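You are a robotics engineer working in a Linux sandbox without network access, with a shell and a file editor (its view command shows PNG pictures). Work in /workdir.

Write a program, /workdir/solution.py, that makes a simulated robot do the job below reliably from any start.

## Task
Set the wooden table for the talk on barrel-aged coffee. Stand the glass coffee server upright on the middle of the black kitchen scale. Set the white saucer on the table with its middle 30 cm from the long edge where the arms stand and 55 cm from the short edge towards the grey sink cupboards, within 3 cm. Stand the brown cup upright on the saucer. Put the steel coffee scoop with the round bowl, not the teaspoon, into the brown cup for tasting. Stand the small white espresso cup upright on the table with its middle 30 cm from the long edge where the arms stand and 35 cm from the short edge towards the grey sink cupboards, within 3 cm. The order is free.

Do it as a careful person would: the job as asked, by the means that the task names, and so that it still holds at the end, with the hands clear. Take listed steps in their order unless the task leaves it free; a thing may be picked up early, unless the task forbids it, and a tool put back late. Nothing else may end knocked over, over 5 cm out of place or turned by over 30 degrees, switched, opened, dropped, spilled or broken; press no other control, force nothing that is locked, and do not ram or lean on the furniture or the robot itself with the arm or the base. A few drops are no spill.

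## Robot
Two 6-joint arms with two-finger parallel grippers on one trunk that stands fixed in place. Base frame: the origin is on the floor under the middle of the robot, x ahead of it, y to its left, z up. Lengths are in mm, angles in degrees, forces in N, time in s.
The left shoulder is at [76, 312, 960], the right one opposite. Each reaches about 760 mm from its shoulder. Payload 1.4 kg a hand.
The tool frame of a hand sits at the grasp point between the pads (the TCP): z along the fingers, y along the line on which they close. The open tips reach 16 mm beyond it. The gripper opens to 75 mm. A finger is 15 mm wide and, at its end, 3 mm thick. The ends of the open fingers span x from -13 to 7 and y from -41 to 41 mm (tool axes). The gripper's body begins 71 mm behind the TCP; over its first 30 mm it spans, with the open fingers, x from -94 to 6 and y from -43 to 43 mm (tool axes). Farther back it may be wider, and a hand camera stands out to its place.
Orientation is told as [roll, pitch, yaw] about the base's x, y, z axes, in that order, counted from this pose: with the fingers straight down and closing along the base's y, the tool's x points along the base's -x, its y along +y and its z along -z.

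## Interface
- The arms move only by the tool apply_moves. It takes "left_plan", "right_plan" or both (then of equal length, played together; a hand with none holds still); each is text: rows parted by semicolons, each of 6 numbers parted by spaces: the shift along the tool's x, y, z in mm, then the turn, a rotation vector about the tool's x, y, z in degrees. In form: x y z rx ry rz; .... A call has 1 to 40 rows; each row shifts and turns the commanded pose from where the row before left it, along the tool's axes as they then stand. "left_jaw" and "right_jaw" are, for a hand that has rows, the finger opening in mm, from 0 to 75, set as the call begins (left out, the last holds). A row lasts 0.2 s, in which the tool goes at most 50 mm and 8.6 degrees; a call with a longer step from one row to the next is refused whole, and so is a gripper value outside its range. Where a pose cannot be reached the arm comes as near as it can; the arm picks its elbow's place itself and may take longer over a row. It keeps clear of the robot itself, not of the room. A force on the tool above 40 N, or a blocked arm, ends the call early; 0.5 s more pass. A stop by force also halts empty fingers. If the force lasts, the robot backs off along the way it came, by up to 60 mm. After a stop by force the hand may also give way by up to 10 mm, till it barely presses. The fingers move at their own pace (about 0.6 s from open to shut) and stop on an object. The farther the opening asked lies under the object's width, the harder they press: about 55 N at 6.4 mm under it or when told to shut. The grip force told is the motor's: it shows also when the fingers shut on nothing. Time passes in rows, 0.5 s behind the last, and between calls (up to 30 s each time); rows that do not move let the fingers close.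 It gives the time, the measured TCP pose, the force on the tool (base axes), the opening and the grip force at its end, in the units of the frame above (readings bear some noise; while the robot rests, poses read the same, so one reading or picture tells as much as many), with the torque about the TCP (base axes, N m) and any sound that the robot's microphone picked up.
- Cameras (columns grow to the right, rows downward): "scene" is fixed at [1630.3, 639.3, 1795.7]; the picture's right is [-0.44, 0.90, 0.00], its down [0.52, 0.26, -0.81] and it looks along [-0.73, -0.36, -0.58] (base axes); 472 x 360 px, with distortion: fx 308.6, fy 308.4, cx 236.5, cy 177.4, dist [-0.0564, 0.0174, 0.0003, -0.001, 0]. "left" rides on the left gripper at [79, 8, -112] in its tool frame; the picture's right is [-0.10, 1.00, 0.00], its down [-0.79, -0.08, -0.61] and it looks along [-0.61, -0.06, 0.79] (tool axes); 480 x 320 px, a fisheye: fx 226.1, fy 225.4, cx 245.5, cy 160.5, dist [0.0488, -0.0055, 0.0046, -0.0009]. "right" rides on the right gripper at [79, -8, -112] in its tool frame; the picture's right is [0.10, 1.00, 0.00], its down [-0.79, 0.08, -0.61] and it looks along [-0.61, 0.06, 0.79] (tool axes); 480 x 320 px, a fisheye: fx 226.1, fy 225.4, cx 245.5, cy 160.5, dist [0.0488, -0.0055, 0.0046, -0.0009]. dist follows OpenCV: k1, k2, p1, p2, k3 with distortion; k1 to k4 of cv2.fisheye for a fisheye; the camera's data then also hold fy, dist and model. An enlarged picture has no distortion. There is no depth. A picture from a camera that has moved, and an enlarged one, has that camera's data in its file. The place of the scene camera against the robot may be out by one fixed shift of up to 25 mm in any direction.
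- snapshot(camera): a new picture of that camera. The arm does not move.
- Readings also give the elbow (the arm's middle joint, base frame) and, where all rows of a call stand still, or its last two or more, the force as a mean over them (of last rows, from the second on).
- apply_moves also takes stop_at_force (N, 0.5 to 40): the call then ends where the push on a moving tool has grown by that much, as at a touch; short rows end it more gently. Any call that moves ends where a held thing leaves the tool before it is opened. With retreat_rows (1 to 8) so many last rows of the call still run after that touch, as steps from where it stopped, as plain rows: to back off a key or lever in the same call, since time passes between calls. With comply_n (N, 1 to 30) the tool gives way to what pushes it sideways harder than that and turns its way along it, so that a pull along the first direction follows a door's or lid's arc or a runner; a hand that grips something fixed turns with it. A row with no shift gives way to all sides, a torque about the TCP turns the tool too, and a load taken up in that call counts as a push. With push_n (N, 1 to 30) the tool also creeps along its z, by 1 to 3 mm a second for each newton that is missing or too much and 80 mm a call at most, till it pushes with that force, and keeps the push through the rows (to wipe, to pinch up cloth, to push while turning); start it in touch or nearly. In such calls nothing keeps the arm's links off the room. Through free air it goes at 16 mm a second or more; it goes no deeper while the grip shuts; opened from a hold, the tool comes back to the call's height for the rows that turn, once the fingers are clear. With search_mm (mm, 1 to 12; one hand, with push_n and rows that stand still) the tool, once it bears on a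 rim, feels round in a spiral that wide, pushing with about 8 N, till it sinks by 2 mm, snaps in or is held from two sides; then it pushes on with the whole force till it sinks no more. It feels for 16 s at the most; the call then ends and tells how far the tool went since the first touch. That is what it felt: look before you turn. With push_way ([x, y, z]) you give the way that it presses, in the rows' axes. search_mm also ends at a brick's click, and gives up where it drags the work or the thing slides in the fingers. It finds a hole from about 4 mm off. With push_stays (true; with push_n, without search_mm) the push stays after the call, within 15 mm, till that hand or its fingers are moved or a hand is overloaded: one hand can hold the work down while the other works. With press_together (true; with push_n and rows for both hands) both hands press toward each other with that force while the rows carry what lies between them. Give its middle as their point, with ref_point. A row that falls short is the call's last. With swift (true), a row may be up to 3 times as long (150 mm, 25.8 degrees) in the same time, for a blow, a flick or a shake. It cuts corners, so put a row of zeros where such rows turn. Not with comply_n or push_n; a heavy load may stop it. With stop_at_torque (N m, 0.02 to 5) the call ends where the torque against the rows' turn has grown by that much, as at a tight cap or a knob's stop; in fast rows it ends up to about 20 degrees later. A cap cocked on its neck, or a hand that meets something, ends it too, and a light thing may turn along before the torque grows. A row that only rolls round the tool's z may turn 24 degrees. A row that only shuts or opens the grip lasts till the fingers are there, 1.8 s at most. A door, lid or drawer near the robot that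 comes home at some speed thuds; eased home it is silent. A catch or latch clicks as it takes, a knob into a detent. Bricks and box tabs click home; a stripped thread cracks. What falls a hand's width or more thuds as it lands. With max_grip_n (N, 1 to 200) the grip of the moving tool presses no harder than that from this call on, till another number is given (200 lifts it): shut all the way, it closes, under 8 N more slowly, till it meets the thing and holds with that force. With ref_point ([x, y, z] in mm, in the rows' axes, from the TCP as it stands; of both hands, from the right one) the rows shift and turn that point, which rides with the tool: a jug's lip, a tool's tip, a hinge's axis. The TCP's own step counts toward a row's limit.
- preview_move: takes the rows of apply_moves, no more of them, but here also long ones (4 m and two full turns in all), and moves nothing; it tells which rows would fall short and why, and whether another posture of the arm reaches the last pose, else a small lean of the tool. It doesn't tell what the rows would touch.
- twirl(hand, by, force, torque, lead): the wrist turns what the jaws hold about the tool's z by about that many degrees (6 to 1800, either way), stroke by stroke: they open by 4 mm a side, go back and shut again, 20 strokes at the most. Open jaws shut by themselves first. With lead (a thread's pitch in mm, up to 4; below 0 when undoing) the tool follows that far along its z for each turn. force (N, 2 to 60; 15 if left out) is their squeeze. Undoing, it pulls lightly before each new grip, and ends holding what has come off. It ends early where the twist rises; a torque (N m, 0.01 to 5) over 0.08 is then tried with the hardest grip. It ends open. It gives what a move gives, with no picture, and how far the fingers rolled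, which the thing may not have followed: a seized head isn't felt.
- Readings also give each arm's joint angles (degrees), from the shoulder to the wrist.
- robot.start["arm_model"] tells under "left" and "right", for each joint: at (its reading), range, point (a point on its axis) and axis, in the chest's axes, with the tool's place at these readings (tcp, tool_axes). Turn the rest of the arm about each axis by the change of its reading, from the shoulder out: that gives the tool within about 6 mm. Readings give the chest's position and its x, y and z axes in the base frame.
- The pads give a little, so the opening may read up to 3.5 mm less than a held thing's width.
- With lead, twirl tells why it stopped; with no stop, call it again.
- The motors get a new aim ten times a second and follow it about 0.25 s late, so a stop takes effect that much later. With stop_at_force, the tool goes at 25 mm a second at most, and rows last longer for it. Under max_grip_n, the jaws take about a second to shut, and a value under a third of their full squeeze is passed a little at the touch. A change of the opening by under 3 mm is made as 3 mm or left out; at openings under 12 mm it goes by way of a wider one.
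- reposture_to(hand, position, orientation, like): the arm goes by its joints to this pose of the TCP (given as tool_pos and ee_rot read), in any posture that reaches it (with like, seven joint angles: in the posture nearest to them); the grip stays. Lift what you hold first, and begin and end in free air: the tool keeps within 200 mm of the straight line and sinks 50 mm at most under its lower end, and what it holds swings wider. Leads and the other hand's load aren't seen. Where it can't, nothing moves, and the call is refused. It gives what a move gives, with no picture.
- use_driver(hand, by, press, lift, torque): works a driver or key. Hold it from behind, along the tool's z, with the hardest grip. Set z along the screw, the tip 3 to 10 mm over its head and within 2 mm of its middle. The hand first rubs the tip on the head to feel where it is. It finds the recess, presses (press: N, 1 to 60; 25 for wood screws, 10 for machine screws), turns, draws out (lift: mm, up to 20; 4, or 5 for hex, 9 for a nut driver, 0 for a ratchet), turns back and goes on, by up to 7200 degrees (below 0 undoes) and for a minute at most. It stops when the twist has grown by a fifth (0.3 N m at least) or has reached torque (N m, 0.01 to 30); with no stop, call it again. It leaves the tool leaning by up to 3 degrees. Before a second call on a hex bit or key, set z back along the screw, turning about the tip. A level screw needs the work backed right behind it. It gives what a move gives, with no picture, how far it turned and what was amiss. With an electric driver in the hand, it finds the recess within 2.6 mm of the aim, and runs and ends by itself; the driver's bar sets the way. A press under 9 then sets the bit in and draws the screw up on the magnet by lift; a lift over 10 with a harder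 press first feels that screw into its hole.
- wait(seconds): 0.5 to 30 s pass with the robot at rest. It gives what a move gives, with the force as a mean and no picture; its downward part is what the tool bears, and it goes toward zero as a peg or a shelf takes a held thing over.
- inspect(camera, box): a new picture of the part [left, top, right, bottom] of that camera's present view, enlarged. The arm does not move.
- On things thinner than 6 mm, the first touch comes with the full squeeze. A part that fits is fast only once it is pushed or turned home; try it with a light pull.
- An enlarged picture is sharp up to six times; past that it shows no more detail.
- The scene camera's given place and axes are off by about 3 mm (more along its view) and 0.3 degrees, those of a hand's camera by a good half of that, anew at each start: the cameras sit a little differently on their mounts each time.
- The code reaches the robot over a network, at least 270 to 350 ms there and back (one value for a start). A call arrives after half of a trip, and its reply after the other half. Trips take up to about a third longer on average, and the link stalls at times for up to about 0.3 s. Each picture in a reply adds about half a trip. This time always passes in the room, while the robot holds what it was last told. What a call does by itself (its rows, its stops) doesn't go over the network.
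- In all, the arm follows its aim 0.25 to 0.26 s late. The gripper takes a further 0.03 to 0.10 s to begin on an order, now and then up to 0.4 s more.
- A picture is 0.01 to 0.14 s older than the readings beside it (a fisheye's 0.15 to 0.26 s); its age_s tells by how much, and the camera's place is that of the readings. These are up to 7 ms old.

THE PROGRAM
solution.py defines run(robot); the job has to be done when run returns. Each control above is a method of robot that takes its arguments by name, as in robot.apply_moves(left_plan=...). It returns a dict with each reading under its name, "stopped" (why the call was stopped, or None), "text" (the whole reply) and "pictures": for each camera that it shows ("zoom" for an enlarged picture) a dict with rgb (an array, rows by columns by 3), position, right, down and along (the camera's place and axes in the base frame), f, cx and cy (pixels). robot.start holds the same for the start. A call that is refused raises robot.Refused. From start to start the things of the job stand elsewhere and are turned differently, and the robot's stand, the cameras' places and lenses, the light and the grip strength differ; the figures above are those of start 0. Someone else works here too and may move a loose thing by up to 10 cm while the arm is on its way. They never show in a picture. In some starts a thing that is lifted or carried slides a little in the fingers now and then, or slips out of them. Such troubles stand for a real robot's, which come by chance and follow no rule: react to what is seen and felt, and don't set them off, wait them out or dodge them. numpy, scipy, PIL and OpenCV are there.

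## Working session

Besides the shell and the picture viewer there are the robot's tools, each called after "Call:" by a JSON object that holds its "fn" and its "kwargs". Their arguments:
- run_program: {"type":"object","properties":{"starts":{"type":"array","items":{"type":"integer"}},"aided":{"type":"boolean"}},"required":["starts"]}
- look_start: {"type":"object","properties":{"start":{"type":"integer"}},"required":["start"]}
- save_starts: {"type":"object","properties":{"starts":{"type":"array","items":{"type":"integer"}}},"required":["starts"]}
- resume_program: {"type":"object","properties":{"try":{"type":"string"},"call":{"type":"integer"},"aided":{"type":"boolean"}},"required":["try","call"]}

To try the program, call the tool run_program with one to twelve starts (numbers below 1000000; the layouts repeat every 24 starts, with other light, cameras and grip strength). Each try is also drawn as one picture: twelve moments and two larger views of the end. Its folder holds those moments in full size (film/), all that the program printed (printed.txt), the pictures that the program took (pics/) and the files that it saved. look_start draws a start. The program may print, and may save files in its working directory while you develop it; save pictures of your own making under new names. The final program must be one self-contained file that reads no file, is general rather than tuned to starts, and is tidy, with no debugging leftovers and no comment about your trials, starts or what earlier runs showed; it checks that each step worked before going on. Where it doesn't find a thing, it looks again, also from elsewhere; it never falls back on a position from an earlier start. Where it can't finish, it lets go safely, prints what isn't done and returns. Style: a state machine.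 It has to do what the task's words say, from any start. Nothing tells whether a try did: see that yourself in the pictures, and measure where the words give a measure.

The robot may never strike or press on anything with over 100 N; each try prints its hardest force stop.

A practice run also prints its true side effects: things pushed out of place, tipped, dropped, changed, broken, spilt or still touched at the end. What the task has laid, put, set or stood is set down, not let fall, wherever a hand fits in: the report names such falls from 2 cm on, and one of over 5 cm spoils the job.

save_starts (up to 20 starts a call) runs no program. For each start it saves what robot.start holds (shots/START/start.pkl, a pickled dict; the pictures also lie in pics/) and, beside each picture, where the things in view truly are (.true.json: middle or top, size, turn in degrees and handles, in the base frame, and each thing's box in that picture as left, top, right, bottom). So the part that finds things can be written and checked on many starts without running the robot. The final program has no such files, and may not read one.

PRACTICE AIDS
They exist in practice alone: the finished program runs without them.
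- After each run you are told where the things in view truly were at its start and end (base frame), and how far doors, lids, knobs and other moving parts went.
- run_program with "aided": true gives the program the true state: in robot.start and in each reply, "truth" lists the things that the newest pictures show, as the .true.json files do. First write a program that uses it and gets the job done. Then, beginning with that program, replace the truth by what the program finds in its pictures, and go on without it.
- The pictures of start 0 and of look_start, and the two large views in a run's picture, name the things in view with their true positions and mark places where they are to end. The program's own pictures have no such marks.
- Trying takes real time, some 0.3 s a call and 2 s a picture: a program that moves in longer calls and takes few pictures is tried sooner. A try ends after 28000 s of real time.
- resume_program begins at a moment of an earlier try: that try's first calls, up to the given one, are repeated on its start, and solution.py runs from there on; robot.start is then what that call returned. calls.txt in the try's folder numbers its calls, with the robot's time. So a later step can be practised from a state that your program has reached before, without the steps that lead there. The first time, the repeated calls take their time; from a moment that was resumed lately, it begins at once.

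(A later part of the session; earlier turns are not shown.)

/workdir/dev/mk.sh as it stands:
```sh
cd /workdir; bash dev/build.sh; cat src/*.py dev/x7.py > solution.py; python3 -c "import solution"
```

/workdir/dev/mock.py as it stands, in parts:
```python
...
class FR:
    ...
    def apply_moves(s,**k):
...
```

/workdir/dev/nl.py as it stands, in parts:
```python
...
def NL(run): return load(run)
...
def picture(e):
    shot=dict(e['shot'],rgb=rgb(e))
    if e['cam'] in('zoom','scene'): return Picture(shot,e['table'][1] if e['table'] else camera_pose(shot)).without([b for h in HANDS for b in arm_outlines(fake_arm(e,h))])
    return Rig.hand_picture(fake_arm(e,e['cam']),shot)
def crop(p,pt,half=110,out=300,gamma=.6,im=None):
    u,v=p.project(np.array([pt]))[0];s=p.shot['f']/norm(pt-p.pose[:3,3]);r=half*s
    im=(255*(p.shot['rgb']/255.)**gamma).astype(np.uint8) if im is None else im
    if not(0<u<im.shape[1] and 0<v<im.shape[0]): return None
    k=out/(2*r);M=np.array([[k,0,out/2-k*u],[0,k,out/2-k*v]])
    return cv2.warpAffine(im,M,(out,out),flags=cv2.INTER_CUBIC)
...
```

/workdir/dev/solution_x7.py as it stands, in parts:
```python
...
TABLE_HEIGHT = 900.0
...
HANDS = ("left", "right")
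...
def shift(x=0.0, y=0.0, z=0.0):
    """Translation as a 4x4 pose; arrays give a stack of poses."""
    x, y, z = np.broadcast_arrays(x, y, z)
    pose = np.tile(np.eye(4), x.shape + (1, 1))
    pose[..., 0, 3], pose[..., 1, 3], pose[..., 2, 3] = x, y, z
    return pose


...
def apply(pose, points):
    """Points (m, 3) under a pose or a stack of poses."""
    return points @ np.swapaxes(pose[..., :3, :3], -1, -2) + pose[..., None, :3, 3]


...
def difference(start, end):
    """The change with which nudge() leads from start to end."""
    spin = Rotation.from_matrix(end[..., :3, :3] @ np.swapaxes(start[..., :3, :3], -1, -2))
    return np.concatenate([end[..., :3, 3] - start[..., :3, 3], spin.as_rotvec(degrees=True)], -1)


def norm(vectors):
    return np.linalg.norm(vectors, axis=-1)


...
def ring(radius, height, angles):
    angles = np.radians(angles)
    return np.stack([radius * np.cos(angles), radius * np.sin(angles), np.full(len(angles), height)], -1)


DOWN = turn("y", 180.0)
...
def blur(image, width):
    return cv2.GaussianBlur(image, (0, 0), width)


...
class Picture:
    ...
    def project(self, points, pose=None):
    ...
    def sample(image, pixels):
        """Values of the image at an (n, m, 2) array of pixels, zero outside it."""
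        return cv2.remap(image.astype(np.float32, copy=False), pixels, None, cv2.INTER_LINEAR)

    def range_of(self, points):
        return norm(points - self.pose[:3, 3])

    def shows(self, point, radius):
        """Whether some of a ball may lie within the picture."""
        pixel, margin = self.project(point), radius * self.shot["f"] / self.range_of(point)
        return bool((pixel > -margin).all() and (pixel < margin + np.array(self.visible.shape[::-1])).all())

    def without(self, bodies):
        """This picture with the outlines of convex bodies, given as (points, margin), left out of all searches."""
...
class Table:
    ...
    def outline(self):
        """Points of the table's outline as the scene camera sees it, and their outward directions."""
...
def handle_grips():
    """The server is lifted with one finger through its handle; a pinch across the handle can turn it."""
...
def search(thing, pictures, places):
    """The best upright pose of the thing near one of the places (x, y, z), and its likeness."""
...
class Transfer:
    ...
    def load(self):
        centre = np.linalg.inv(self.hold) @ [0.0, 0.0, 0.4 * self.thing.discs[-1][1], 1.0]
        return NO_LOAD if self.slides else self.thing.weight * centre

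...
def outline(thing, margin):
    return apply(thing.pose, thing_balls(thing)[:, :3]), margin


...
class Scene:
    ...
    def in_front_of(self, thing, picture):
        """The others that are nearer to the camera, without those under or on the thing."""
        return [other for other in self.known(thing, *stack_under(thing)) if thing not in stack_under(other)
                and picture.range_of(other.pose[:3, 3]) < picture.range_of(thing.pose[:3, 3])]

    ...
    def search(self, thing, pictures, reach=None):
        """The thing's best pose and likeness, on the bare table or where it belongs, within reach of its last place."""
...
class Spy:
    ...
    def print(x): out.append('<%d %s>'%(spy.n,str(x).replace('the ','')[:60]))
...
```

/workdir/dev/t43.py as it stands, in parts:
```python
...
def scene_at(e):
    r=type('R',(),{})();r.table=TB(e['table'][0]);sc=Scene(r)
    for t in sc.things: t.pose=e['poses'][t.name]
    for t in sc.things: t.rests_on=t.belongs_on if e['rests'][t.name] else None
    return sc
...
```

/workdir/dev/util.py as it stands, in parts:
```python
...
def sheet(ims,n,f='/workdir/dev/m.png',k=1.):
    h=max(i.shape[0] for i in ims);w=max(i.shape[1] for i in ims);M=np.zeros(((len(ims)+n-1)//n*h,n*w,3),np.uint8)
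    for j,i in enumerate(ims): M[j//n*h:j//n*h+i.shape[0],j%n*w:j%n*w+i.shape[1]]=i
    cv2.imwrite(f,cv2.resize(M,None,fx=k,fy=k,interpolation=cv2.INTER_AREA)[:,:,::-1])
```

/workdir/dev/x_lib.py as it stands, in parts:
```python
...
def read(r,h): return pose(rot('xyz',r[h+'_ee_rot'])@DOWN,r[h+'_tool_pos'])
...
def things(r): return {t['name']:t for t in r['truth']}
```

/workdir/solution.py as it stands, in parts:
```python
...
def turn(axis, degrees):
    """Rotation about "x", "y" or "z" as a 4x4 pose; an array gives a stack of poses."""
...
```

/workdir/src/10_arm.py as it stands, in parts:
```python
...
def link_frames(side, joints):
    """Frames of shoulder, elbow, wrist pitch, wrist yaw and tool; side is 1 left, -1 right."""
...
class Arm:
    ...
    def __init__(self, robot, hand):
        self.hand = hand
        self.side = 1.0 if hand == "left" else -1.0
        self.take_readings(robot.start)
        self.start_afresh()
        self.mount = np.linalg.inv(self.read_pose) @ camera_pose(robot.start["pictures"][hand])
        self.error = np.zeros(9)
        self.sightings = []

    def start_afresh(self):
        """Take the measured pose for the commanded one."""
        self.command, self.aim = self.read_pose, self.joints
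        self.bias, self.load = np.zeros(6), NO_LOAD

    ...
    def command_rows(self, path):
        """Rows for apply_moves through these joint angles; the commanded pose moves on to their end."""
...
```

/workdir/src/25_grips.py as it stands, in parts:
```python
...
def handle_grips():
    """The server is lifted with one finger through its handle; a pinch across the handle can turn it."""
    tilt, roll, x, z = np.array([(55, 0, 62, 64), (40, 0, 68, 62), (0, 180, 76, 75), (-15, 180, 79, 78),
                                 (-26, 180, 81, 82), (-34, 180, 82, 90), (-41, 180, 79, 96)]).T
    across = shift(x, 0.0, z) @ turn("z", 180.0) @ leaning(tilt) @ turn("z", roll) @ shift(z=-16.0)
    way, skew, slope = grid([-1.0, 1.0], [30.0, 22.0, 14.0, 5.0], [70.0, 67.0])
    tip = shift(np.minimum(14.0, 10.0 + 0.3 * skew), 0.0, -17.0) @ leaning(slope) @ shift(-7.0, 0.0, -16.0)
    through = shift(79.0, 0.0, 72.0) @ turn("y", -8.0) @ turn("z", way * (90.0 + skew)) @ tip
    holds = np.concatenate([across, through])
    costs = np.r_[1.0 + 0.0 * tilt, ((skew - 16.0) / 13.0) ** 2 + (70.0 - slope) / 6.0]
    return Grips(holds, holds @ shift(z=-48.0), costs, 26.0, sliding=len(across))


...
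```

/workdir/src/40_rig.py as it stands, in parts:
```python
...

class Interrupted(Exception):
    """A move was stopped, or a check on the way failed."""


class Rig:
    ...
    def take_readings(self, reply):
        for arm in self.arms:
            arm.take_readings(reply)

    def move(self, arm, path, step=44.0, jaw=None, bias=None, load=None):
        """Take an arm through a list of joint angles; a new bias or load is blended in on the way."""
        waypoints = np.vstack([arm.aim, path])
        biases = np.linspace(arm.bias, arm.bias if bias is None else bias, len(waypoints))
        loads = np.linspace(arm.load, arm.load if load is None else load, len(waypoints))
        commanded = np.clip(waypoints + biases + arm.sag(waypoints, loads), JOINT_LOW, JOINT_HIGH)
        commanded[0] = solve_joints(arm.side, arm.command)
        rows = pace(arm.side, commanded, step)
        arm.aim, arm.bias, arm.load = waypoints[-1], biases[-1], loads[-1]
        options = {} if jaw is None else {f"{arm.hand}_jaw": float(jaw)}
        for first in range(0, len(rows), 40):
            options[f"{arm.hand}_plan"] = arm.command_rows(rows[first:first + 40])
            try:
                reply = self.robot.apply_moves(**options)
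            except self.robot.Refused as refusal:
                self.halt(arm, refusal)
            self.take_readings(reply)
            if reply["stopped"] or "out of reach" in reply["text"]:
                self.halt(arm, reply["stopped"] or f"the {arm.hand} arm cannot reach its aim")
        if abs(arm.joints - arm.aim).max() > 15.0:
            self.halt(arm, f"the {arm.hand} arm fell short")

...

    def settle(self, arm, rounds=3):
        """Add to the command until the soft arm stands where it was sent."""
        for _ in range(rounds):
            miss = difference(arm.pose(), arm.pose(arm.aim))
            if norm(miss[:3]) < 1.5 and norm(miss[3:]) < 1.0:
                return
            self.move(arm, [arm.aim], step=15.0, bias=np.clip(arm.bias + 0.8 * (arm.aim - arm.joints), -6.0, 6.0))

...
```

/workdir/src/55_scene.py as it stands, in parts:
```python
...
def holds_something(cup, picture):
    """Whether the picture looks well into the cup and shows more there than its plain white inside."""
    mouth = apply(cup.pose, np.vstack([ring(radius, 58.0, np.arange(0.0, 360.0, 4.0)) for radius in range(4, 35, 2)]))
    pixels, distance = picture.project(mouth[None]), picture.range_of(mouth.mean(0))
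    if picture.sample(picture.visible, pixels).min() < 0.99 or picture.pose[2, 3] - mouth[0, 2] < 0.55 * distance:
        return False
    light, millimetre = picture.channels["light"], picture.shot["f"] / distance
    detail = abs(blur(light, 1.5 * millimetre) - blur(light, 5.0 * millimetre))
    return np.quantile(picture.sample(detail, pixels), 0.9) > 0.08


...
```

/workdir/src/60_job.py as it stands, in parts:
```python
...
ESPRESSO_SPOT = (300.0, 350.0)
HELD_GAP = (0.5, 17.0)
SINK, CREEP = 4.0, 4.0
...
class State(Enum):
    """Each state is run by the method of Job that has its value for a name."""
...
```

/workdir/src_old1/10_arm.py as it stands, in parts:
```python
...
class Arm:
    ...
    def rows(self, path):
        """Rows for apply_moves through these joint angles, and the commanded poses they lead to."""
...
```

View /workdir/dev/m.png

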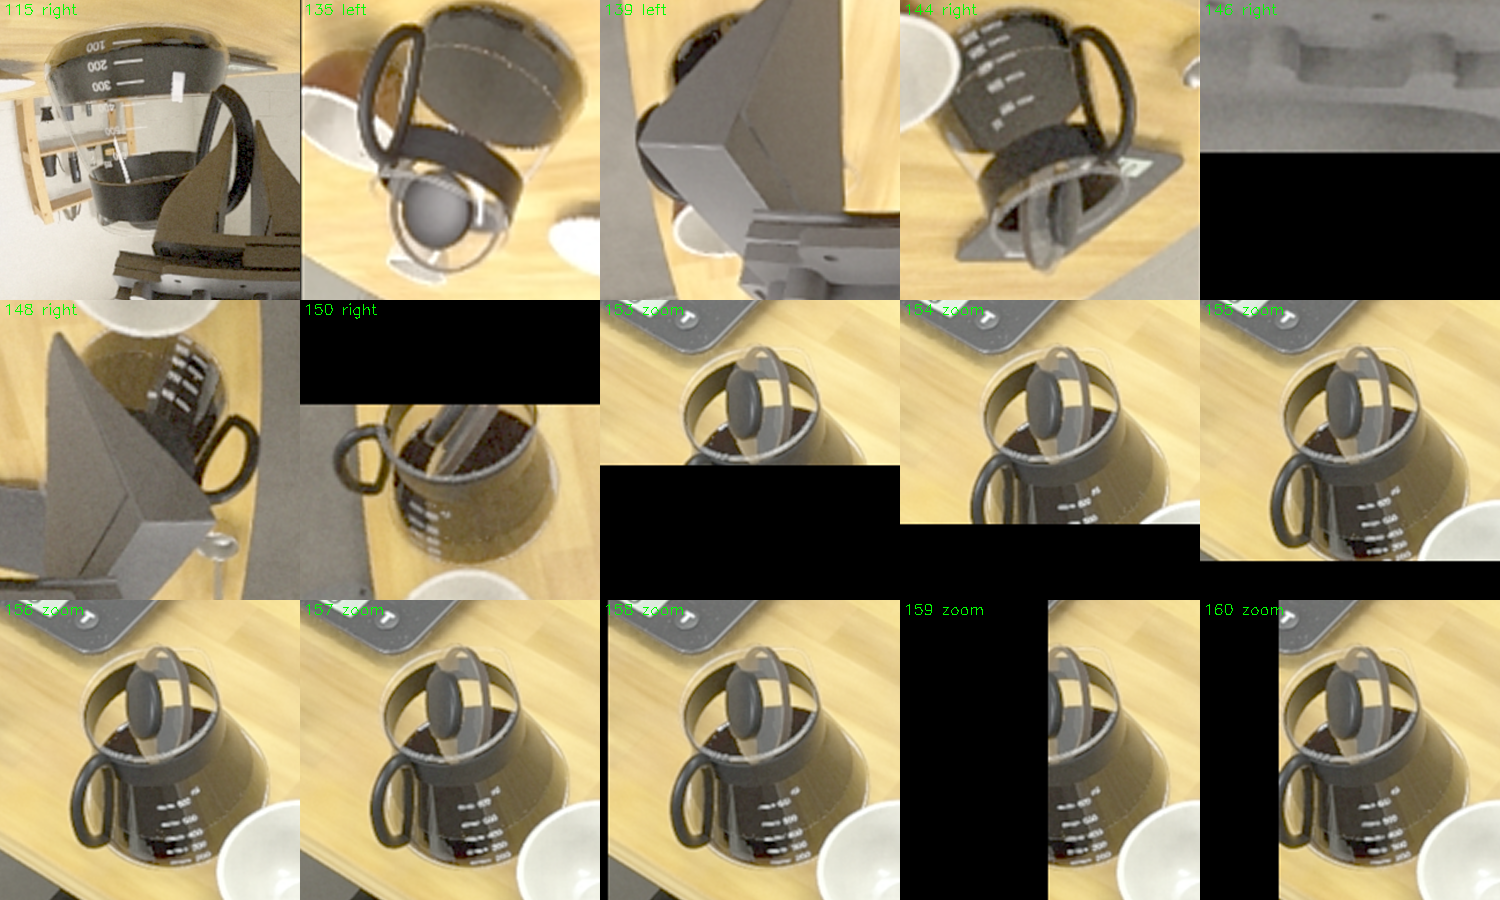

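```bash
cd /workdir/dev; cat > t51.py <<'E'
from nl import *
np.set_printoptions(precision=0,suppress=True,linewidth=250)
def server_pose(e):
    t=e['truth']['coffee server'];c=np.array(t['centre'],float);h=np.array(t['handles'][0],float);l=np.array(e['truth']['server lid']['centre'],float)
    A=np.array([[11.2,0,60],[76.5,0,70],[0,0,117.5]]);B=np.array([c,h,l])-[0,0,900]
    R,_=Rotation.align_vectors(B-B.mean(0),A-A.mean(0));T=np.eye(4);T[:3,:3]=R.as_matrix();T[:3,3]=B.mean(0)-T[:3,:3]@A.mean(0);return T
if __name__=='__main__':
  for spec in sys.argv[1:]:
    run,a,b=spec.split(':');L=pickle.load(open('/workdir/runs/'+run+'/log.pkl','rb'));print(run)
    for e,f in zip(L,L[1:]):
        if int(a)<=e['n']<=int(b) and e['kind']=='move':
            off=np.r_[e['table'][0]-(np.array(e['truth']['tasting table']['top'][:2])-[500,600]),0] if 'tasting table' in e['truth'] else np.zeros(3)
            T=shift(*off)@server_pose(e);H=np.linalg.inv(T)@f['arms'][e['hand']]['tool'];P=e['plan']['hold']
            print(' ',e['n'],e['state'][:5],'grip',e['plan']['grip'],'tcp',H[:3,3],'tip',apply(H,np.array([[0,0,16.]]))[0],'vs plan',difference(P,H),'tilt',e['truth']['coffee server']['tilt'],'gap',f['arms'][e['hand']]['gap'])
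E
python t51.py 016_start56:110:119 016_start61:98:109 016_start44:98:106 015_start40:727:736; python - <<'E'
from nl import *
np.set_printoptions(precision=0,suppress=True,linewidth=250)
g=handle_grips()
for k in range(7,23): print(k,g.holds[k][:3,3],apply(g.holds[k],np.array([[0,0,16.]]))[0],g.costs[k].round(2))
E
```

```text
016_start56
  110 grasp grip 7 tcp [80. -7. 69.] tip [ 73. -20.  63.] vs plan [ 1. -6.  2. -1. -1.  1.] tilt 1 gap 11.1
  111 grasp grip 7 tcp [79. -7. 70.] tip [ 73. -20.  63.] vs plan [ 0. -6.  3. -1. -1.  1.] tilt 1 gap 11.1
  112 lift grip 7 tcp [79. -8. 71.] tip [ 73. -21.  65.] vs plan [ 0. -7.  4. -2.  0.  1.] tilt 2 gap 11.1
  113 lift grip 7 tcp [80. -7. 72.] tip [ 73. -20.  66.] vs plan [ 1. -6.  5. -1. -0.  1.] tilt 2 gap 11.1
  114 lift grip 7 tcp [80. -7. 72.] tip [ 73. -20.  66.] vs plan [ 1. -6.  5. -1. -1.  1.] tilt 2 gap 11.1
  117 watch grip 7 tcp [80. -7. 72.] tip [ 73. -20.  65.] vs plan [ 1. -6.  5. -2. -0.  1.] tilt 2 gap 11.1
  118 carry grip 7 tcp [83. -2. 81.] tip [ 71. -11.  87.] vs plan [  4.  -1.  14. -35.  35. -25.] tilt 44 gap 10.1
  119 lift grip 7 tcp [83. -2. 81.] tip [ 71. -11.  87.] vs plan [  4.  -1.  14. -35.  35. -25.] tilt 44 gap 10.1
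016_start61
  100 watch grip 19 tcp [82. -1. 61.] tip [80. 13. 55.] vs plan [ 3. -3. -6.  0.  0. -2.] tilt 1 gap 11.8
  101 carry grip 19 tcp [81. -3. 61.] tip [78. 12. 55.] vs plan [ 2. -4. -6. -0.  1. -1.] tilt 1 gap 11.8
  104 watch grip 19 tcp [80. -3. 62.] tip [78. 11. 56.] vs plan [ 1. -5. -5. -1.  1. -1.] tilt 1 gap 11.8
  105 carry grip 19 tcp [80. -3. 61.] tip [77. 12. 55.] vs plan [ 1. -4. -6. -0.  2. -1.] tilt 1 gap 11.8
  108 carry grip 19 tcp [83. -2. 64.] tip [72.  8. 69.] vs plan [ 3. -4. -3. 33. 23. 32.] tilt 38 gap 10.3
  109 lift grip 19 tcp [83. -2. 64.] tip [72.  8. 69.] vs plan [ 3. -4. -3. 33. 23. 32.] tilt 38 gap 9.9
016_start44
  98 grasp grip 11 tcp [80.  3. 67.] tip [ 78. -12.  61.] vs plan [ 1.  4.  0.  0. -0.  3.] tilt 0 gap 11.5
  99 lift grip 11 tcp [81.  3. 69.] tip [ 79. -12.  63.] vs plan [ 2.  5.  2. -1.  1.  3.] tilt 0 gap 11.5
  100 lift grip 11 tcp [81.  3. 70.] tip [ 80. -11.  64.] vs plan [ 2.  5.  3. -0. -0.  4.] tilt 0 gap 11.5
  101 lift grip 11 tcp [81.  3. 70.] tip [ 79. -12.  64.] vs plan [ 2.  4.  3. -1. -0.  3.] tilt 1 gap 11.5
  104 watch grip 11 tcp [82.  3. 71.] tip [ 80. -12.  65.] vs plan [ 3.  4.  4. -1. -0.  3.] tilt 1 gap 11.5
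  105 carry grip 11 tcp [83. 10. 69.] tip [81. -6. 68.] vs plan [  3.  11.   2. -19.   8.   6.] tilt 19 gap 10.5
  106 lift grip 11 tcp [83. 10. 70.] tip [81. -6. 69.] vs plan [  4.  11.   3. -18.   8.   6.] tilt 19 gap 10.5
015_start40
  727 grasp grip 19 tcp [78. -5. 71.] tip [76. 10. 65.] vs plan [-1. -6.  4. -0.  0. -2.] tilt 0 gap 11.6
  728 lift grip 19 tcp [76. -4. 75.] tip [74. 10. 69.] vs plan [-3. -6.  8.  0.  0. -1.] tilt 0 gap 11.6
  729 lift grip 19 tcp [79. -5. 74.] tip [77. 10. 68.] vs plan [-0. -6.  7.  1.  1. -2.] tilt 1 gap 11.6
  730 lift grip 19 tcp [79. -5. 73.] tip [76. 10. 68.] vs plan [-1. -6.  6.  0. -0. -2.] tilt 1 gap 11.6
  732 watch grip 19 tcp [79. -5. 74.] tip [76. 10. 68.] vs plan [-1. -6.  7.  1.  1. -2.] tilt 1 gap 11.6
  733 carry grip 19 tcp [ 79. -11.  79.] tip [76.  5. 77.] vs plan [  0. -12.  12.  14.   4.   1.] tilt 13 gap 10.0
  735 watch grip 19 tcp [ 81. -11.  79.] tip [77.  5. 77.] vs plan [  2. -12.  12.  14.   4.   1.] tilt 14 gap 10.0
  736 watch grip 19 tcp [ 80. -11.  79.] tip [77.  4. 77.] vs plan [  1. -12.  12.  14.   4.   1.] tilt 13 gap 10.0
7 [79. -1. 67.] [ 72. -14.  61.] 1.16
8 [79. -2. 68.] [ 72. -14.  60.] 1.66
9 [79. -1. 67.] [ 74. -15.  61.] 0.21
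10 [79. -2. 68.] [ 74. -16.  61.] 0.71
11 [79. -1. 67.] [ 77. -16.  61.] 0.02
12 [79. -2. 68.] [ 76. -16.  61.] 0.52
13 [80.  1. 67.] [ 79. -14.  62.] 0.72
14 [80.  0. 68.] [ 79. -14.  61.] 1.22
15 [79.  1. 67.] [72. 14. 61.] 1.16
16 [79.  2. 68.] [72. 14. 60.] 1.66
17 [79.  1. 67.] [74. 15. 61.] 0.21
18 [79.  2. 68.] [74. 16. 61.] 0.71
19 [79.  1. 67.] [77. 16. 61.] 0.02
20 [79.  2. 68.] [76. 16. 61.] 0.52
21 [80. -1. 67.] [79. 14. 62.] 0.72
22 [80. -0. 68.] [79. 14. 61.] 1.22
```

```bash
cd /workdir; python3 - <<'E'
s=open('src/40_rig.py').read()
a=s.index("        options = {} if jaw is None");b=s.index("    def settle")
s=s[:a]+'''        heavy = arm.load[3] > HEAVY
        try:
            stopped = self.step_through(arm, rows[::-2][::-1]) if heavy and arm.sags_far else self.play(arm, rows, jaw)
            if heavy and "blocked" in (stopped or "") and norm((arm.pose() - arm.pose(arm.aim))[:2, 3]) < 35.0:
                print(f"the {arm.hand} arm sags far under its load")
                arm.sags_far = True
                stopped = self.step_through(arm, np.linspace(arm.joints, rows[-1], 5)[1:])
        except self.robot.Refused as refusal:
            stopped = refusal
        if stopped or abs(arm.joints - arm.aim).max() > 15.0:
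            self.halt(arm, stopped or f"the {arm.hand} arm fell short")

    def play(self, arm, rows, jaw):
        """Run through rows of joint angles in one go; tell why that was stopped, if it was."""
        options = {} if jaw is None else {f"{arm.hand}_jaw": float(jaw)}
        for first in range(0, len(rows), 40):
            options[f"{arm.hand}_plan"] = arm.command_rows(rows[first:first + 40])
            reply = self.robot.apply_moves(**options)
            self.take_readings(reply)
            if reply["stopped"] or "out of reach" in reply["text"]:
                return reply["stopped"] or f"the {arm.hand} arm cannot reach its aim"
        return None

    def step_through(self, arm, rows):
        """Like play, but pose by pose: for an arm whose mere sag under a heavy load reads as a block."""
        for pose in link_frames(arm.side, rows)[-1]:
            arm.command = pose
            angles = Rotation.from_matrix((pose @ DOWN)[:3, :3]).as_euler("xyz", degrees=True)
            reply = self.robot.reposture_to(hand=arm.hand, position=(pose[:3, 3] + [0.0, 0.0, TABLE_HEIGHT]).tolist(),
                                            orientation=angles.tolist(), like=arm.readings)
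            self.take_readings(reply)
            if reply["stopped"]:
                return reply["stopped"]
        return None

    def halt(self, arm, reason):
        """Make the pose where a move broke off the commanded one, and report the trouble."""
        arm.start_afresh()
        with contextlib.suppress(self.robot.Refused):
            self.step_through(arm, arm.joints[None])
        raise Interrupted(reason)

'''+s[b:]
s=s.replace('''class Interrupted(Exception):''','''HEAVY = 4.0


class Interrupted(Exception):''')
open('src/40_rig.py','w').write(s)
s=open('src/10_arm.py').read()
s=s.replace('''        self.sightings = []

''','''        self.sightings = []
        self.sags_far = False

''',1)
open('src/10_arm.py','w').write(s)
E
cd dev; python - <<'E'
from nl import *
np.set_printoptions(precision=1,suppress=True,linewidth=250)
L=NL('016_start46')
d=[]
for e in L[:200]:
    for h in HANDS:
        a=e['arms'][h]
import re
# model pose vs read pose
for e,f in list(zip(L,L[1:]))[::25]:
    if e['kind']=='move':
        for h in HANDS:
            p=np.array(eval(re.search(h+r'_tool_pos: (.*)',e['text']).group(1)))-[0,0,900]
            d.append(link_frames(1. if h=='left' else -1.,f['arms'][h]['joints'])[-1][:3,3]-p)
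print(abs(np.array(d)).max(0))
print([(e['n'],e['cam'],e['state'][:5]) for e in L if e['kind']=='pic' and 255<e['n']<340])
print(open('/workdir/runs/016_start46/printed.txt').read())
E
```

```text
[0.4 0.4 0.8]
[(256, 'zoom', 'surve'), (257, 'zoom', 'surve'), (258, 'zoom', 'surve'), (259, 'zoom', 'surve'), (260, 'zoom', 'surve'), (261, 'zoom', 'surve'), (262, 'zoom', 'surve'), (264, 'left', 'look_'), (266, 'left', 'look_'), (268, 'left', 'look_'), (270, 'left', 'look_'), (273, 'right', 'look_'), (275, 'right', 'look_'), (277, 'right', 'look_'), (279, 'right', 'look_'), (281, 'zoom', 'surve'), (282, 'zoom', 'surve'), (283, 'zoom', 'surve'), (284, 'zoom', 'surve'), (285, 'zoom', 'surve'), (286, 'zoom', 'surve'), (287, 'zoom', 'surve'), (289, 'left', 'look_'), (291, 'left', 'look_'), (293, 'left', 'look_'), (295, 'left', 'look_'), (298, 'right', 'look_'), (300, 'right', 'look_'), (302, 'right', 'look_'), (304, 'right', 'look_'), (306, 'zoom', 'surve'), (307, 'zoom', 'surve'), (308, 'zoom', 'surve'), (309, 'zoom', 'surve'), (310, 'zoom', 'surve'), (311, 'zoom', 'surve'), (313, 'left', 'look_'), (315, 'left', 'look_'), (317, 'left', 'look_'), (319, 'left', 'look_'), (322, 'right', 'look_'), (324, 'right', 'look_'), (326, 'right', 'look_'), (328, 'right', 'look_'), (330, 'zoom', 'surve'), (331, 'zoom', 'surve'), (332, 'zoom', 'surve'), (333, 'zoom', 'surve'), (334, 'zoom', 'surve'), (335, 'zoom', 'surve')]
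LOOK[4, 4] esp/r33 ser/l19 sau/l92 bro/l179 sco/l8 LOOK[7, 8] LOOK[8, 10] LOOK[11, 13] <335 not done: scoop was not found> cpu 102
```

```bash
cd /workdir/dev; cat > t52.py <<'E'
from t43 import *
run=sys.argv[1];L=NL(run);ims=[]
for n in sys.argv[2:]:
    e=[e for e in L if e['n']==int(n) and e['kind']=='pic'][0];sc=scene_at(e);cup=sc.things[2];p=picture(e)
    v=p.without([outline(o,2.) for o in sc.in_front_of(cup,p)])
    mouth = apply(cup.pose, np.vstack([ring(radius, 58.0, np.arange(0.0, 360.0, 4.0)) for radius in range(4, 35, 2)]))
    px,d=v.project(mouth[None]),v.range_of(mouth.mean(0))
    light,mm=v.channels['light'],v.shot['f']/d
    det=abs(blur(light,1.5*mm)-blur(light,5*mm))
    s='%s vis%.2f el%.2f q%.3f'%(n,v.sample(v.visible,px).min(),(v.pose[2,3]-58)/d,np.quantile(v.sample(det,px),.9));print(s,e['cam'])
    im=(255*(p.shot['rgb']/255.)**.8).astype(np.uint8);im=(im*(0.7+0.3*v.visible[...,None])).astype(np.uint8)
    im=crop(p,mouth.mean(0),110,300,im=im)
    if im is not None: cv2.putText(im,s,(3,14),0,.5,(0,255,0),1);ims.append(im)
sheet(ims,5)
E
python t52.py 016_start46 262 264 266 268 270 273 275 277 279 287
```

```text
262 vis1.00 el0.54 q0.238 zoom
264 vis1.00 el0.37 q0.062 left
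266 vis0.00 el0.62 q0.095 left
268 vis1.00 el0.56 q0.083 left
270 vis0.00 el0.76 q0.132 left
273 vis1.00 el0.35 q0.044 right
275 vis0.00 el0.58 q0.097 right
277 vis1.00 el0.54 q0.068 right
279 vis0.00 el0.73 q0.025 right
287 vis1.00 el0.54 q0.234 zoom
```

View /workdir/dev/m.png

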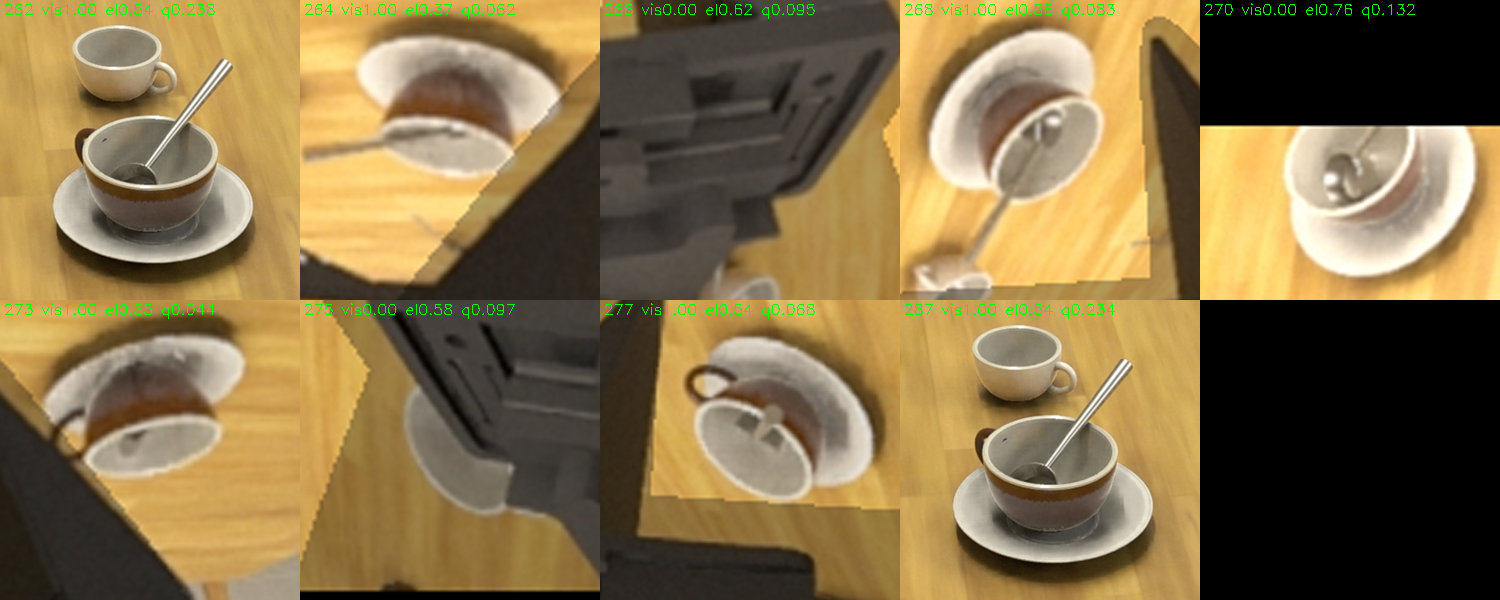

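```bash
cd /workdir/dev; cat > t53.py <<'E'
from t43 import *
import glob,os
rows=[]
for d in sorted(glob.glob('/workdir/runs/01[356]_*')):
    run=os.path.basename(d)
    if not os.path.exists(d+'/log.pkl'): continue
    L=NL(run)
    for k,e in enumerate(L):
        if e['kind']!='pic' or e['state'] not in('survey','look_around') or e['poses']['brown cup'] is None or e['rests']['brown cup'] is None: continue
        later=[f for f in L[k:] if f['kind']=='move' and f['state'] not in('survey','look_around')]
        f=later[0] if later else L[-1]
        sc=scene_at(f);cup=sc.things[2]
        if cup.pose is None: continue
        p=picture(e);mouth = apply(cup.pose, np.vstack([ring(radius, 58.0, np.arange(0.0, 360.0, 4.0)) for radius in range(4, 35, 2)]))
        if not p.shows(mouth.mean(0),0.): continue
        v=p.without([outline(o,2.) for o in sc.in_front_of(cup,p)])
        px,dd=v.project(mouth[None]),v.range_of(mouth.mean(0))
        if v.sample(v.visible,px).min()<.99: continue
        light,mm=v.channels['light'],v.shot['f']/dd
        det=abs(blur(light,1.5*mm)-blur(light,5*mm))
        T=L[min(k+8,len(L)-1)]['truth'];s=T.get('coffee scoop');c=T['coffee cup']
        full=s is not None and s['centre'][2]>930
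        rows.append((e['cam']=='zoom',full,(v.pose[2,3]-58)/dd,np.quantile(v.sample(det,px),.9),run,e['n']))
pickle.dump(rows,open('t53.pkl','wb'))
for z in(1,0):
  for full in(0,1):
    for lo,hi in((0,.4),(.4,.5),(.5,.55),(.55,.65),(.65,1)):
        q=sorted(r[3] for r in rows if r[0]==z and r[1]==full and lo<=r[2]<hi)
        if q: print('zoom' if z else 'hand','full' if full else 'empty',lo,len(q),np.round(q[:3],3),np.round(q[-3:],3))
print('zoom elev',np.round(sorted({round(r[2],2) for r in rows if r[0]}),2))
E
timeout 560 python t53.py
```

```text
zoom empty 0.5 4 [0. 0. 0.] [0. 0. 0.]
zoom empty 0.55 39 [0. 0. 0.] [0. 0. 0.]
zoom empty 0.65 168 [0. 0. 0.] [0.1 0.1 0.1]
zoom full 0.5 19 [0. 0. 0.] [0.2 0.2 0.2]
zoom full 0.55 52 [0.  0.1 0.1] [0.2 0.2 0.2]
zoom full 0.65 78 [0.1 0.1 0.1] [0.2 0.2 0.2]
hand empty 0 8 [0. 0. 0.] [0. 0. 0.]
hand empty 0.4 4 [0.  0.  0.1] [0.  0.1 0.1]
hand empty 0.5 5 [0. 0. 0.] [0. 0. 0.]
hand empty 0.55 8 [0. 0. 0.] [0.  0.  0.1]
hand empty 0.65 16 [0. 0. 0.] [0.  0.1 0.1]
hand full 0 11 [0.  0.  0.1] [0.1 0.1 0.1]
hand full 0.4 3 [0.1 0.1 0.1] [0.1 0.1 0.1]
hand full 0.5 1 [0.1] [0.1]
hand full 0.55 11 [0.1 0.1 0.1] [0.2 0.2 0.2]
hand full 0.65 23 [0.1 0.1 0.1] [0.2 0.2 0.2]
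zoom elev [0.5 0.5 0.6 0.6 0.6 0.6 0.6 0.6 0.6 0.7 0.7 0.7 0.7 0.7 0.7 0.8 0.8 0.8 0.8 0.9]
```

```bash
cd /workdir/dev; python - <<'E'
import pickle,numpy as np
rows=pickle.load(open('t53.pkl','rb'))
for z in(1,0):
  for full in(0,1):
    for lo,hi in((0,.4),(.4,.5),(.5,.55),(.55,.65),(.65,1)):
        q=sorted((round(float(r[3]),3),r[4][:3]+'/'+r[4][9:],r[5]) for r in rows if r[0]==z and r[1]==full and lo<=r[2]<hi)
        if q: print('zoom' if z else 'hand','full' if full else 'empty',lo,len(q),q[:5] if full else q[-4:])
print(min(r[2] for r in rows if r[0]))
E
```

```text
zoom empty 0.5 4 [(0.025, '013/37', 226), (0.027, '013/37', 227), (0.029, '015/39', 257), (0.031, '016/46', 202)]
zoom empty 0.55 39 [(0.03, '015/28', 224), (0.032, '013/28', 466), (0.032, '013/28', 490), (0.033, '015/28', 225)]
zoom empty 0.65 168 [(0.054, '013/27', 409), (0.054, '013/27', 508), (0.054, '013/27', 626), (0.055, '013/27', 358)]
zoom full 0.5 19 [(0.047, '013/37', 297), (0.048, '013/37', 320), (0.048, '013/37', 343), (0.049, '013/37', 273), (0.051, '013/37', 278)]
zoom full 0.55 52 [(0.049, '015/40', 974), (0.051, '015/40', 999), (0.054, '013/28', 548), (0.058, '013/28', 542), (0.058, '013/28', 567)]
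zoom full 0.65 78 [(0.078, '015/41', 328), (0.082, '015/41', 331), (0.084, '015/41', 324), (0.086, '015/41', 322), (0.087, '015/41', 320)]
hand empty 0 8 [(0.023, '015/31', 726), (0.025, '015/31', 523), (0.028, '015/40', 863), (0.047, '013/27', 499)]
hand empty 0.4 4 [(0.018, '015/40', 800), (0.02, '015/31', 788), (0.056, '013/26', 841), (0.062, '015/26', 351)]
hand empty 0.5 5 [(0.019, '015/31', 364), (0.021, '015/31', 588), (0.022, '015/31', 465), (0.035, '013/27', 503)]
hand empty 0.55 8 [(0.033, '015/31', 368), (0.037, '013/27', 541), (0.04, '013/27', 550), (0.051, '013/27', 494)]
hand empty 0.65 16 [(0.037, '013/27', 552), (0.04, '015/40', 797), (0.065, '013/27', 543), (0.065, '013/27', 641)]
hand full 0 11 [(0.044, '016/46', 273), (0.048, '013/36', 918), (0.059, '016/46', 289), (0.062, '016/46', 264), (0.064, '015/30', 378)]
hand full 0.4 3 [(0.069, '015/39', 319), (0.085, '013/37', 326), (0.088, '013/37', 303)]
hand full 0.5 1 [(0.066, '016/46', 277)]
hand full 0.55 11 [(0.075, '016/46', 317), (0.079, '016/46', 293), (0.085, '016/46', 268), (0.085, '016/46', 302), (0.112, '015/39', 323)]
hand full 0.65 23 [(0.12, '013/36', 951), (0.122, '015/42', 490), (0.13, '015/40', 982), (0.135, '015/39', 334), (0.142, '013/36', 938)]
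0.5217817800241807
```

```bash
cd /workdir; sed -i 's/< 0.55 \* distance/< 0.45 * distance/; s/0.9) > 0.08/0.9) > 0.075/' src/55_scene.py; cp -r src src_old4; python3 - <<'E'
s=open('dev/x7.py').read()
s=s.replace("            return r\n","            if name=='back_off' and T.thing.name=='server' and not T.slides and T.lowering and (T.returning or T.goal[2,3]>3): return State.DONE\n            return r\n")
open('dev/x9.py','w').write(s)
s=open('src/25_grips.py').read()
s=s.replace("shift(np.minimum(14.0, 10.0 + 0.3 * skew), 0.0, -17.0)","shift(np.minimum(26.0, 20.0 + 0.45 * skew), 0.0, -8.0)").replace('turn("y", -8.0)','turn("y", -5.0)').replace("shift(79.0, 0.0, 72.0)","shift(78.0, 0.0, 72.0)").replace("shift(z=-48.0)","shift(z=-56.0)")
open('src/25_grips.py','w').write(s)
E
sed -i 's/HELD_GAP = (0.5, 17.0)/HELD_GAP = (0.5, 20.0)/' src/60_job.py; cat src/*.py dev/x9.py > solution.py; python3 -c "import solution"
```

```text
(no output)
```

Call:
{"fn": "run_program", "kwargs": {"starts": [56,61,44,47], "aided": true}}

```text
start 56: the program ran to its end; ended at 366 s after 237 calls; force stops 0; side effects: none; picture: runs/021_start56/film.png
truly, at the start (base frame, mm): coffee server middle [461.0, -3.0, 960.0], turned -3.0 degrees; kitchen scale pan top [616.0, 170.0, 918.0], turned -90.0 degrees; saucer middle [692.0, -104.0, 910.0], turned 69.0 degrees; tasting table top [850.0, -125.0, 900.0], turned -90.0 degrees; coffee cup middle [424.0, -167.0, 929.0], turned 138.0 degrees; espresso cup middle [415.0, -489.0, 922.0], turned -74.0 degrees; coffee scoop middle [379.0, 187.0, 912.0], turned 92.0 degrees; kitchen scale tare button middle [512.0, 115.0, 919.0], slid to -0.0 (shut 0.0, open 2.0); kitchen scale middle [598.0, 170.0,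 909.0], turned -90.0 degrees; server lid middle [472.0, -4.0, 1017.0], turned -3.0 degrees
truly, at the end (base frame, mm): coffee server middle [517.0, 5.0, 960.0], turned 12.0 degrees; kitchen scale pan top [616.0, 170.0, 918.0], turned -90.0 degrees; saucer middle [648.0, -175.0, 910.0], turned 68.0 degrees; tasting table top [850.0, -125.0, 900.0], turned -90.0 degrees; coffee cup middle [657.0, -183.0, 935.0], turned 143.0 degrees; espresso cup middle [655.0, -368.0, 922.0], turned -77.0 degrees; coffee scoop middle [379.0, 187.0, 912.0], turned 92.0 degrees; server lid middle [528.0, 7.0, 1017.0], turned 12.0 degrees; kitchen scale tare button middle [512.0, 115.0, 919.0], slid to -0.0 (shut 0.0, open 2.0); kitchen scale middle [598.0, 170.0, 909.0], turned -90.0 degrees
truly, parts that move: kitchen scale tare button slides from 0 (shut) to 2 (open) mm: -0 at the start, -0 to -0 on the way, -0 at the end
LOOK[4, 4] esp/r69 sau/r13 bro/r99 ser/r7 <224 server has slipped in fingers> <232 set_down: stopped in row 15 (right hand): arm was blocked; c> cpu 62

start 61: the program ran to its end; ended at 221 s after 130 calls; force stops 0; side effects: none; picture: runs/021_start61/film.png
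truly, at the start (base frame, mm): coffee server middle [496.0, 257.0, 960.0], turned 14.0 degrees; kitchen scale pan top [722.0, 470.0, 918.0], turned -90.0 degrees; saucer middle [726.0, 275.0, 910.0], turned 179.0 degrees; tasting table top [850.0, 175.0, 900.0], turned -90.0 degrees; coffee cup middle [440.0, 92.0, 929.0], turned 72.0 degrees; espresso cup middle [638.0, -149.0, 922.0], turned -125.0 degrees; coffee scoop middle [403.0, 510.0, 912.0], turned 137.0 degrees; server lid middle [507.0, 260.0, 1017.0], turned 14.0 degrees; kitchen scale tare button middle [618.0, 415.0, 919.0], slid to -0.0 (shut 0.0, open 2.0); kitchen scale middle [704.0, 470.0, 909.0], turned -90.0 degrees
truly, at the end (base frame, mm): coffee server middle [731.0, 457.0, 978.0], turned 52.0 degrees; kitchen scale pan top [722.0, 470.0, 918.0], turned -90.0 degrees; saucer middle [726.0, 275.0, 910.0], turned 179.0 degrees; tasting table top [850.0, 175.0, 900.0], turned -90.0 degrees; coffee cup middle [440.0, 92.0, 929.0], turned 72.0 degrees; espresso cup middle [662.0, -68.0, 922.0], turned -122.0 degrees; coffee scoop middle [403.0, 510.0, 912.0], turned 137.0 degrees; server lid middle [738.0, 466.0, 1035.0], turned 52.0 degrees; kitchen scale tare button middle [618.0, 415.0, 919.0], slid to -0.0 (shut 0.0, open 2.0); kitchen scale middle [704.0, 470.0, 909.0], turned -90.0 degrees
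truly, parts that move: kitchen scale tare button slides from 0 (shut) to 2 (open) mm: -0 at the start, -0 to -0 on the way, -0 at the end
LOOK[4, 4] esp/r130 ser/l19 cpu 44

start 44: the program ran to its end; ended at 232 s after 128 calls; force stops 0; side effects: none; picture: runs/021_start44/film.png
truly, at the start (base frame, mm): coffee server middle [500.0, 254.0, 960.0], turned -90.0 degrees; kitchen scale pan top [688.0, 423.0, 918.0], turned -90.0 degrees; saucer middle [665.0, 181.0, 910.0], turned 92.0 degrees; tasting table top [850.0, 75.0, 900.0], turned -90.0 degrees; coffee cup middle [482.0, 20.0, 929.0], turned 137.0 degrees; espresso cup middle [425.0, -219.0, 922.0], turned -160.0 degrees; coffee scoop middle [463.0, 453.0, 912.0], turned -52.0 degrees; server lid middle [500.0, 243.0, 1017.0], turned -90.0 degrees; kitchen scale middle [670.0, 423.0, 909.0], turned -90.0 degrees
truly, at the end (base frame, mm): coffee server middle [685.0, 425.0, 978.0], turned -74.0 degrees; kitchen scale pan top [688.0, 423.0, 918.0], turned -90.0 degrees; saucer middle [665.0, 181.0, 910.0], turned 92.0 degrees; tasting table top [850.0, 75.0, 900.0], turned -90.0 degrees; coffee cup middle [482.0, 20.0, 929.0], turned 137.0 degrees; espresso cup middle [669.0, -170.0, 922.0], turned -165.0 degrees; coffee scoop middle [463.0, 453.0, 912.0], turned -52.0 degrees; server lid middle [688.0, 414.0, 1035.0], turned -74.0 degrees; kitchen scale middle [670.0, 423.0, 909.0], turned -90.0 degrees; kitchen scale tare button middle [584.0, 368.0, 919.0], slid to -0.0 (shut 0.0, open 2.0)
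truly, parts that move: kitchen scale tare button slides from 0 (shut) to 2 (open) mm: -0 at the start, -0 to -0 on the way, -0 at the end
LOOK[4, 4] esp/r51 ser/l11 cpu 46

start 47: the program ran to its end; ended at 289 s after 183 calls; force stops 0; side effects: none; picture: runs/021_start47/film.png
truly, at the start (base frame, mm): coffee server middle [436.0, -80.0, 960.0], turned 100.0 degrees; kitchen scale pan top [638.0, 111.0, 918.0], turned -90.0 degrees; saucer middle [659.0, -65.0, 910.0], turned -2.0 degrees; tasting table top [800.0, -125.0, 900.0], turned -90.0 degrees; coffee cup middle [373.0, -258.0, 929.0], turned 163.0 degrees; espresso cup middle [561.0, -452.0, 922.0], turned 159.0 degrees; coffee scoop middle [411.0, 105.0, 912.0], turned -35.0 degrees; kitchen scale middle [620.0, 111.0, 909.0], turned -90.0 degrees; server lid middle [434.0, -69.0, 1017.0], turned 101.0 degrees
truly, at the end (base frame, mm): coffee server middle [627.0, 104.0, 978.0], turned 2.0 degrees; kitchen scale pan top [638.0, 111.0, 918.0], turned -90.0 degrees; saucer middle [659.0, -65.0, 910.0], turned -2.0 degrees; tasting table top [800.0, -125.0, 900.0], turned -90.0 degrees; coffee cup middle [373.0, -258.0, 929.0], turned 163.0 degrees; espresso cup middle [610.0, -381.0, 922.0], turned 155.0 degrees; coffee scoop middle [411.0, 105.0, 912.0], turned -35.0 degrees; server lid middle [638.0, 105.0, 1035.0], turned 2.0 degrees; kitchen scale middle [620.0, 111.0, 909.0], turned -90.0 degrees; kitchen scale tare button middle [534.0, 56.0, 919.0], slid to -0.0 (shut 0.0, open 2.0)
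truly, parts that move: kitchen scale tare button slides from 0 (shut) to 2 (open) mm: -0 at the start, -0 to -0 on the way, -0 at the end
LOOK[4, 4] esp/r98 ser*/r1 ser/l19 <133 left arm sags far under its load> cpu 48
```

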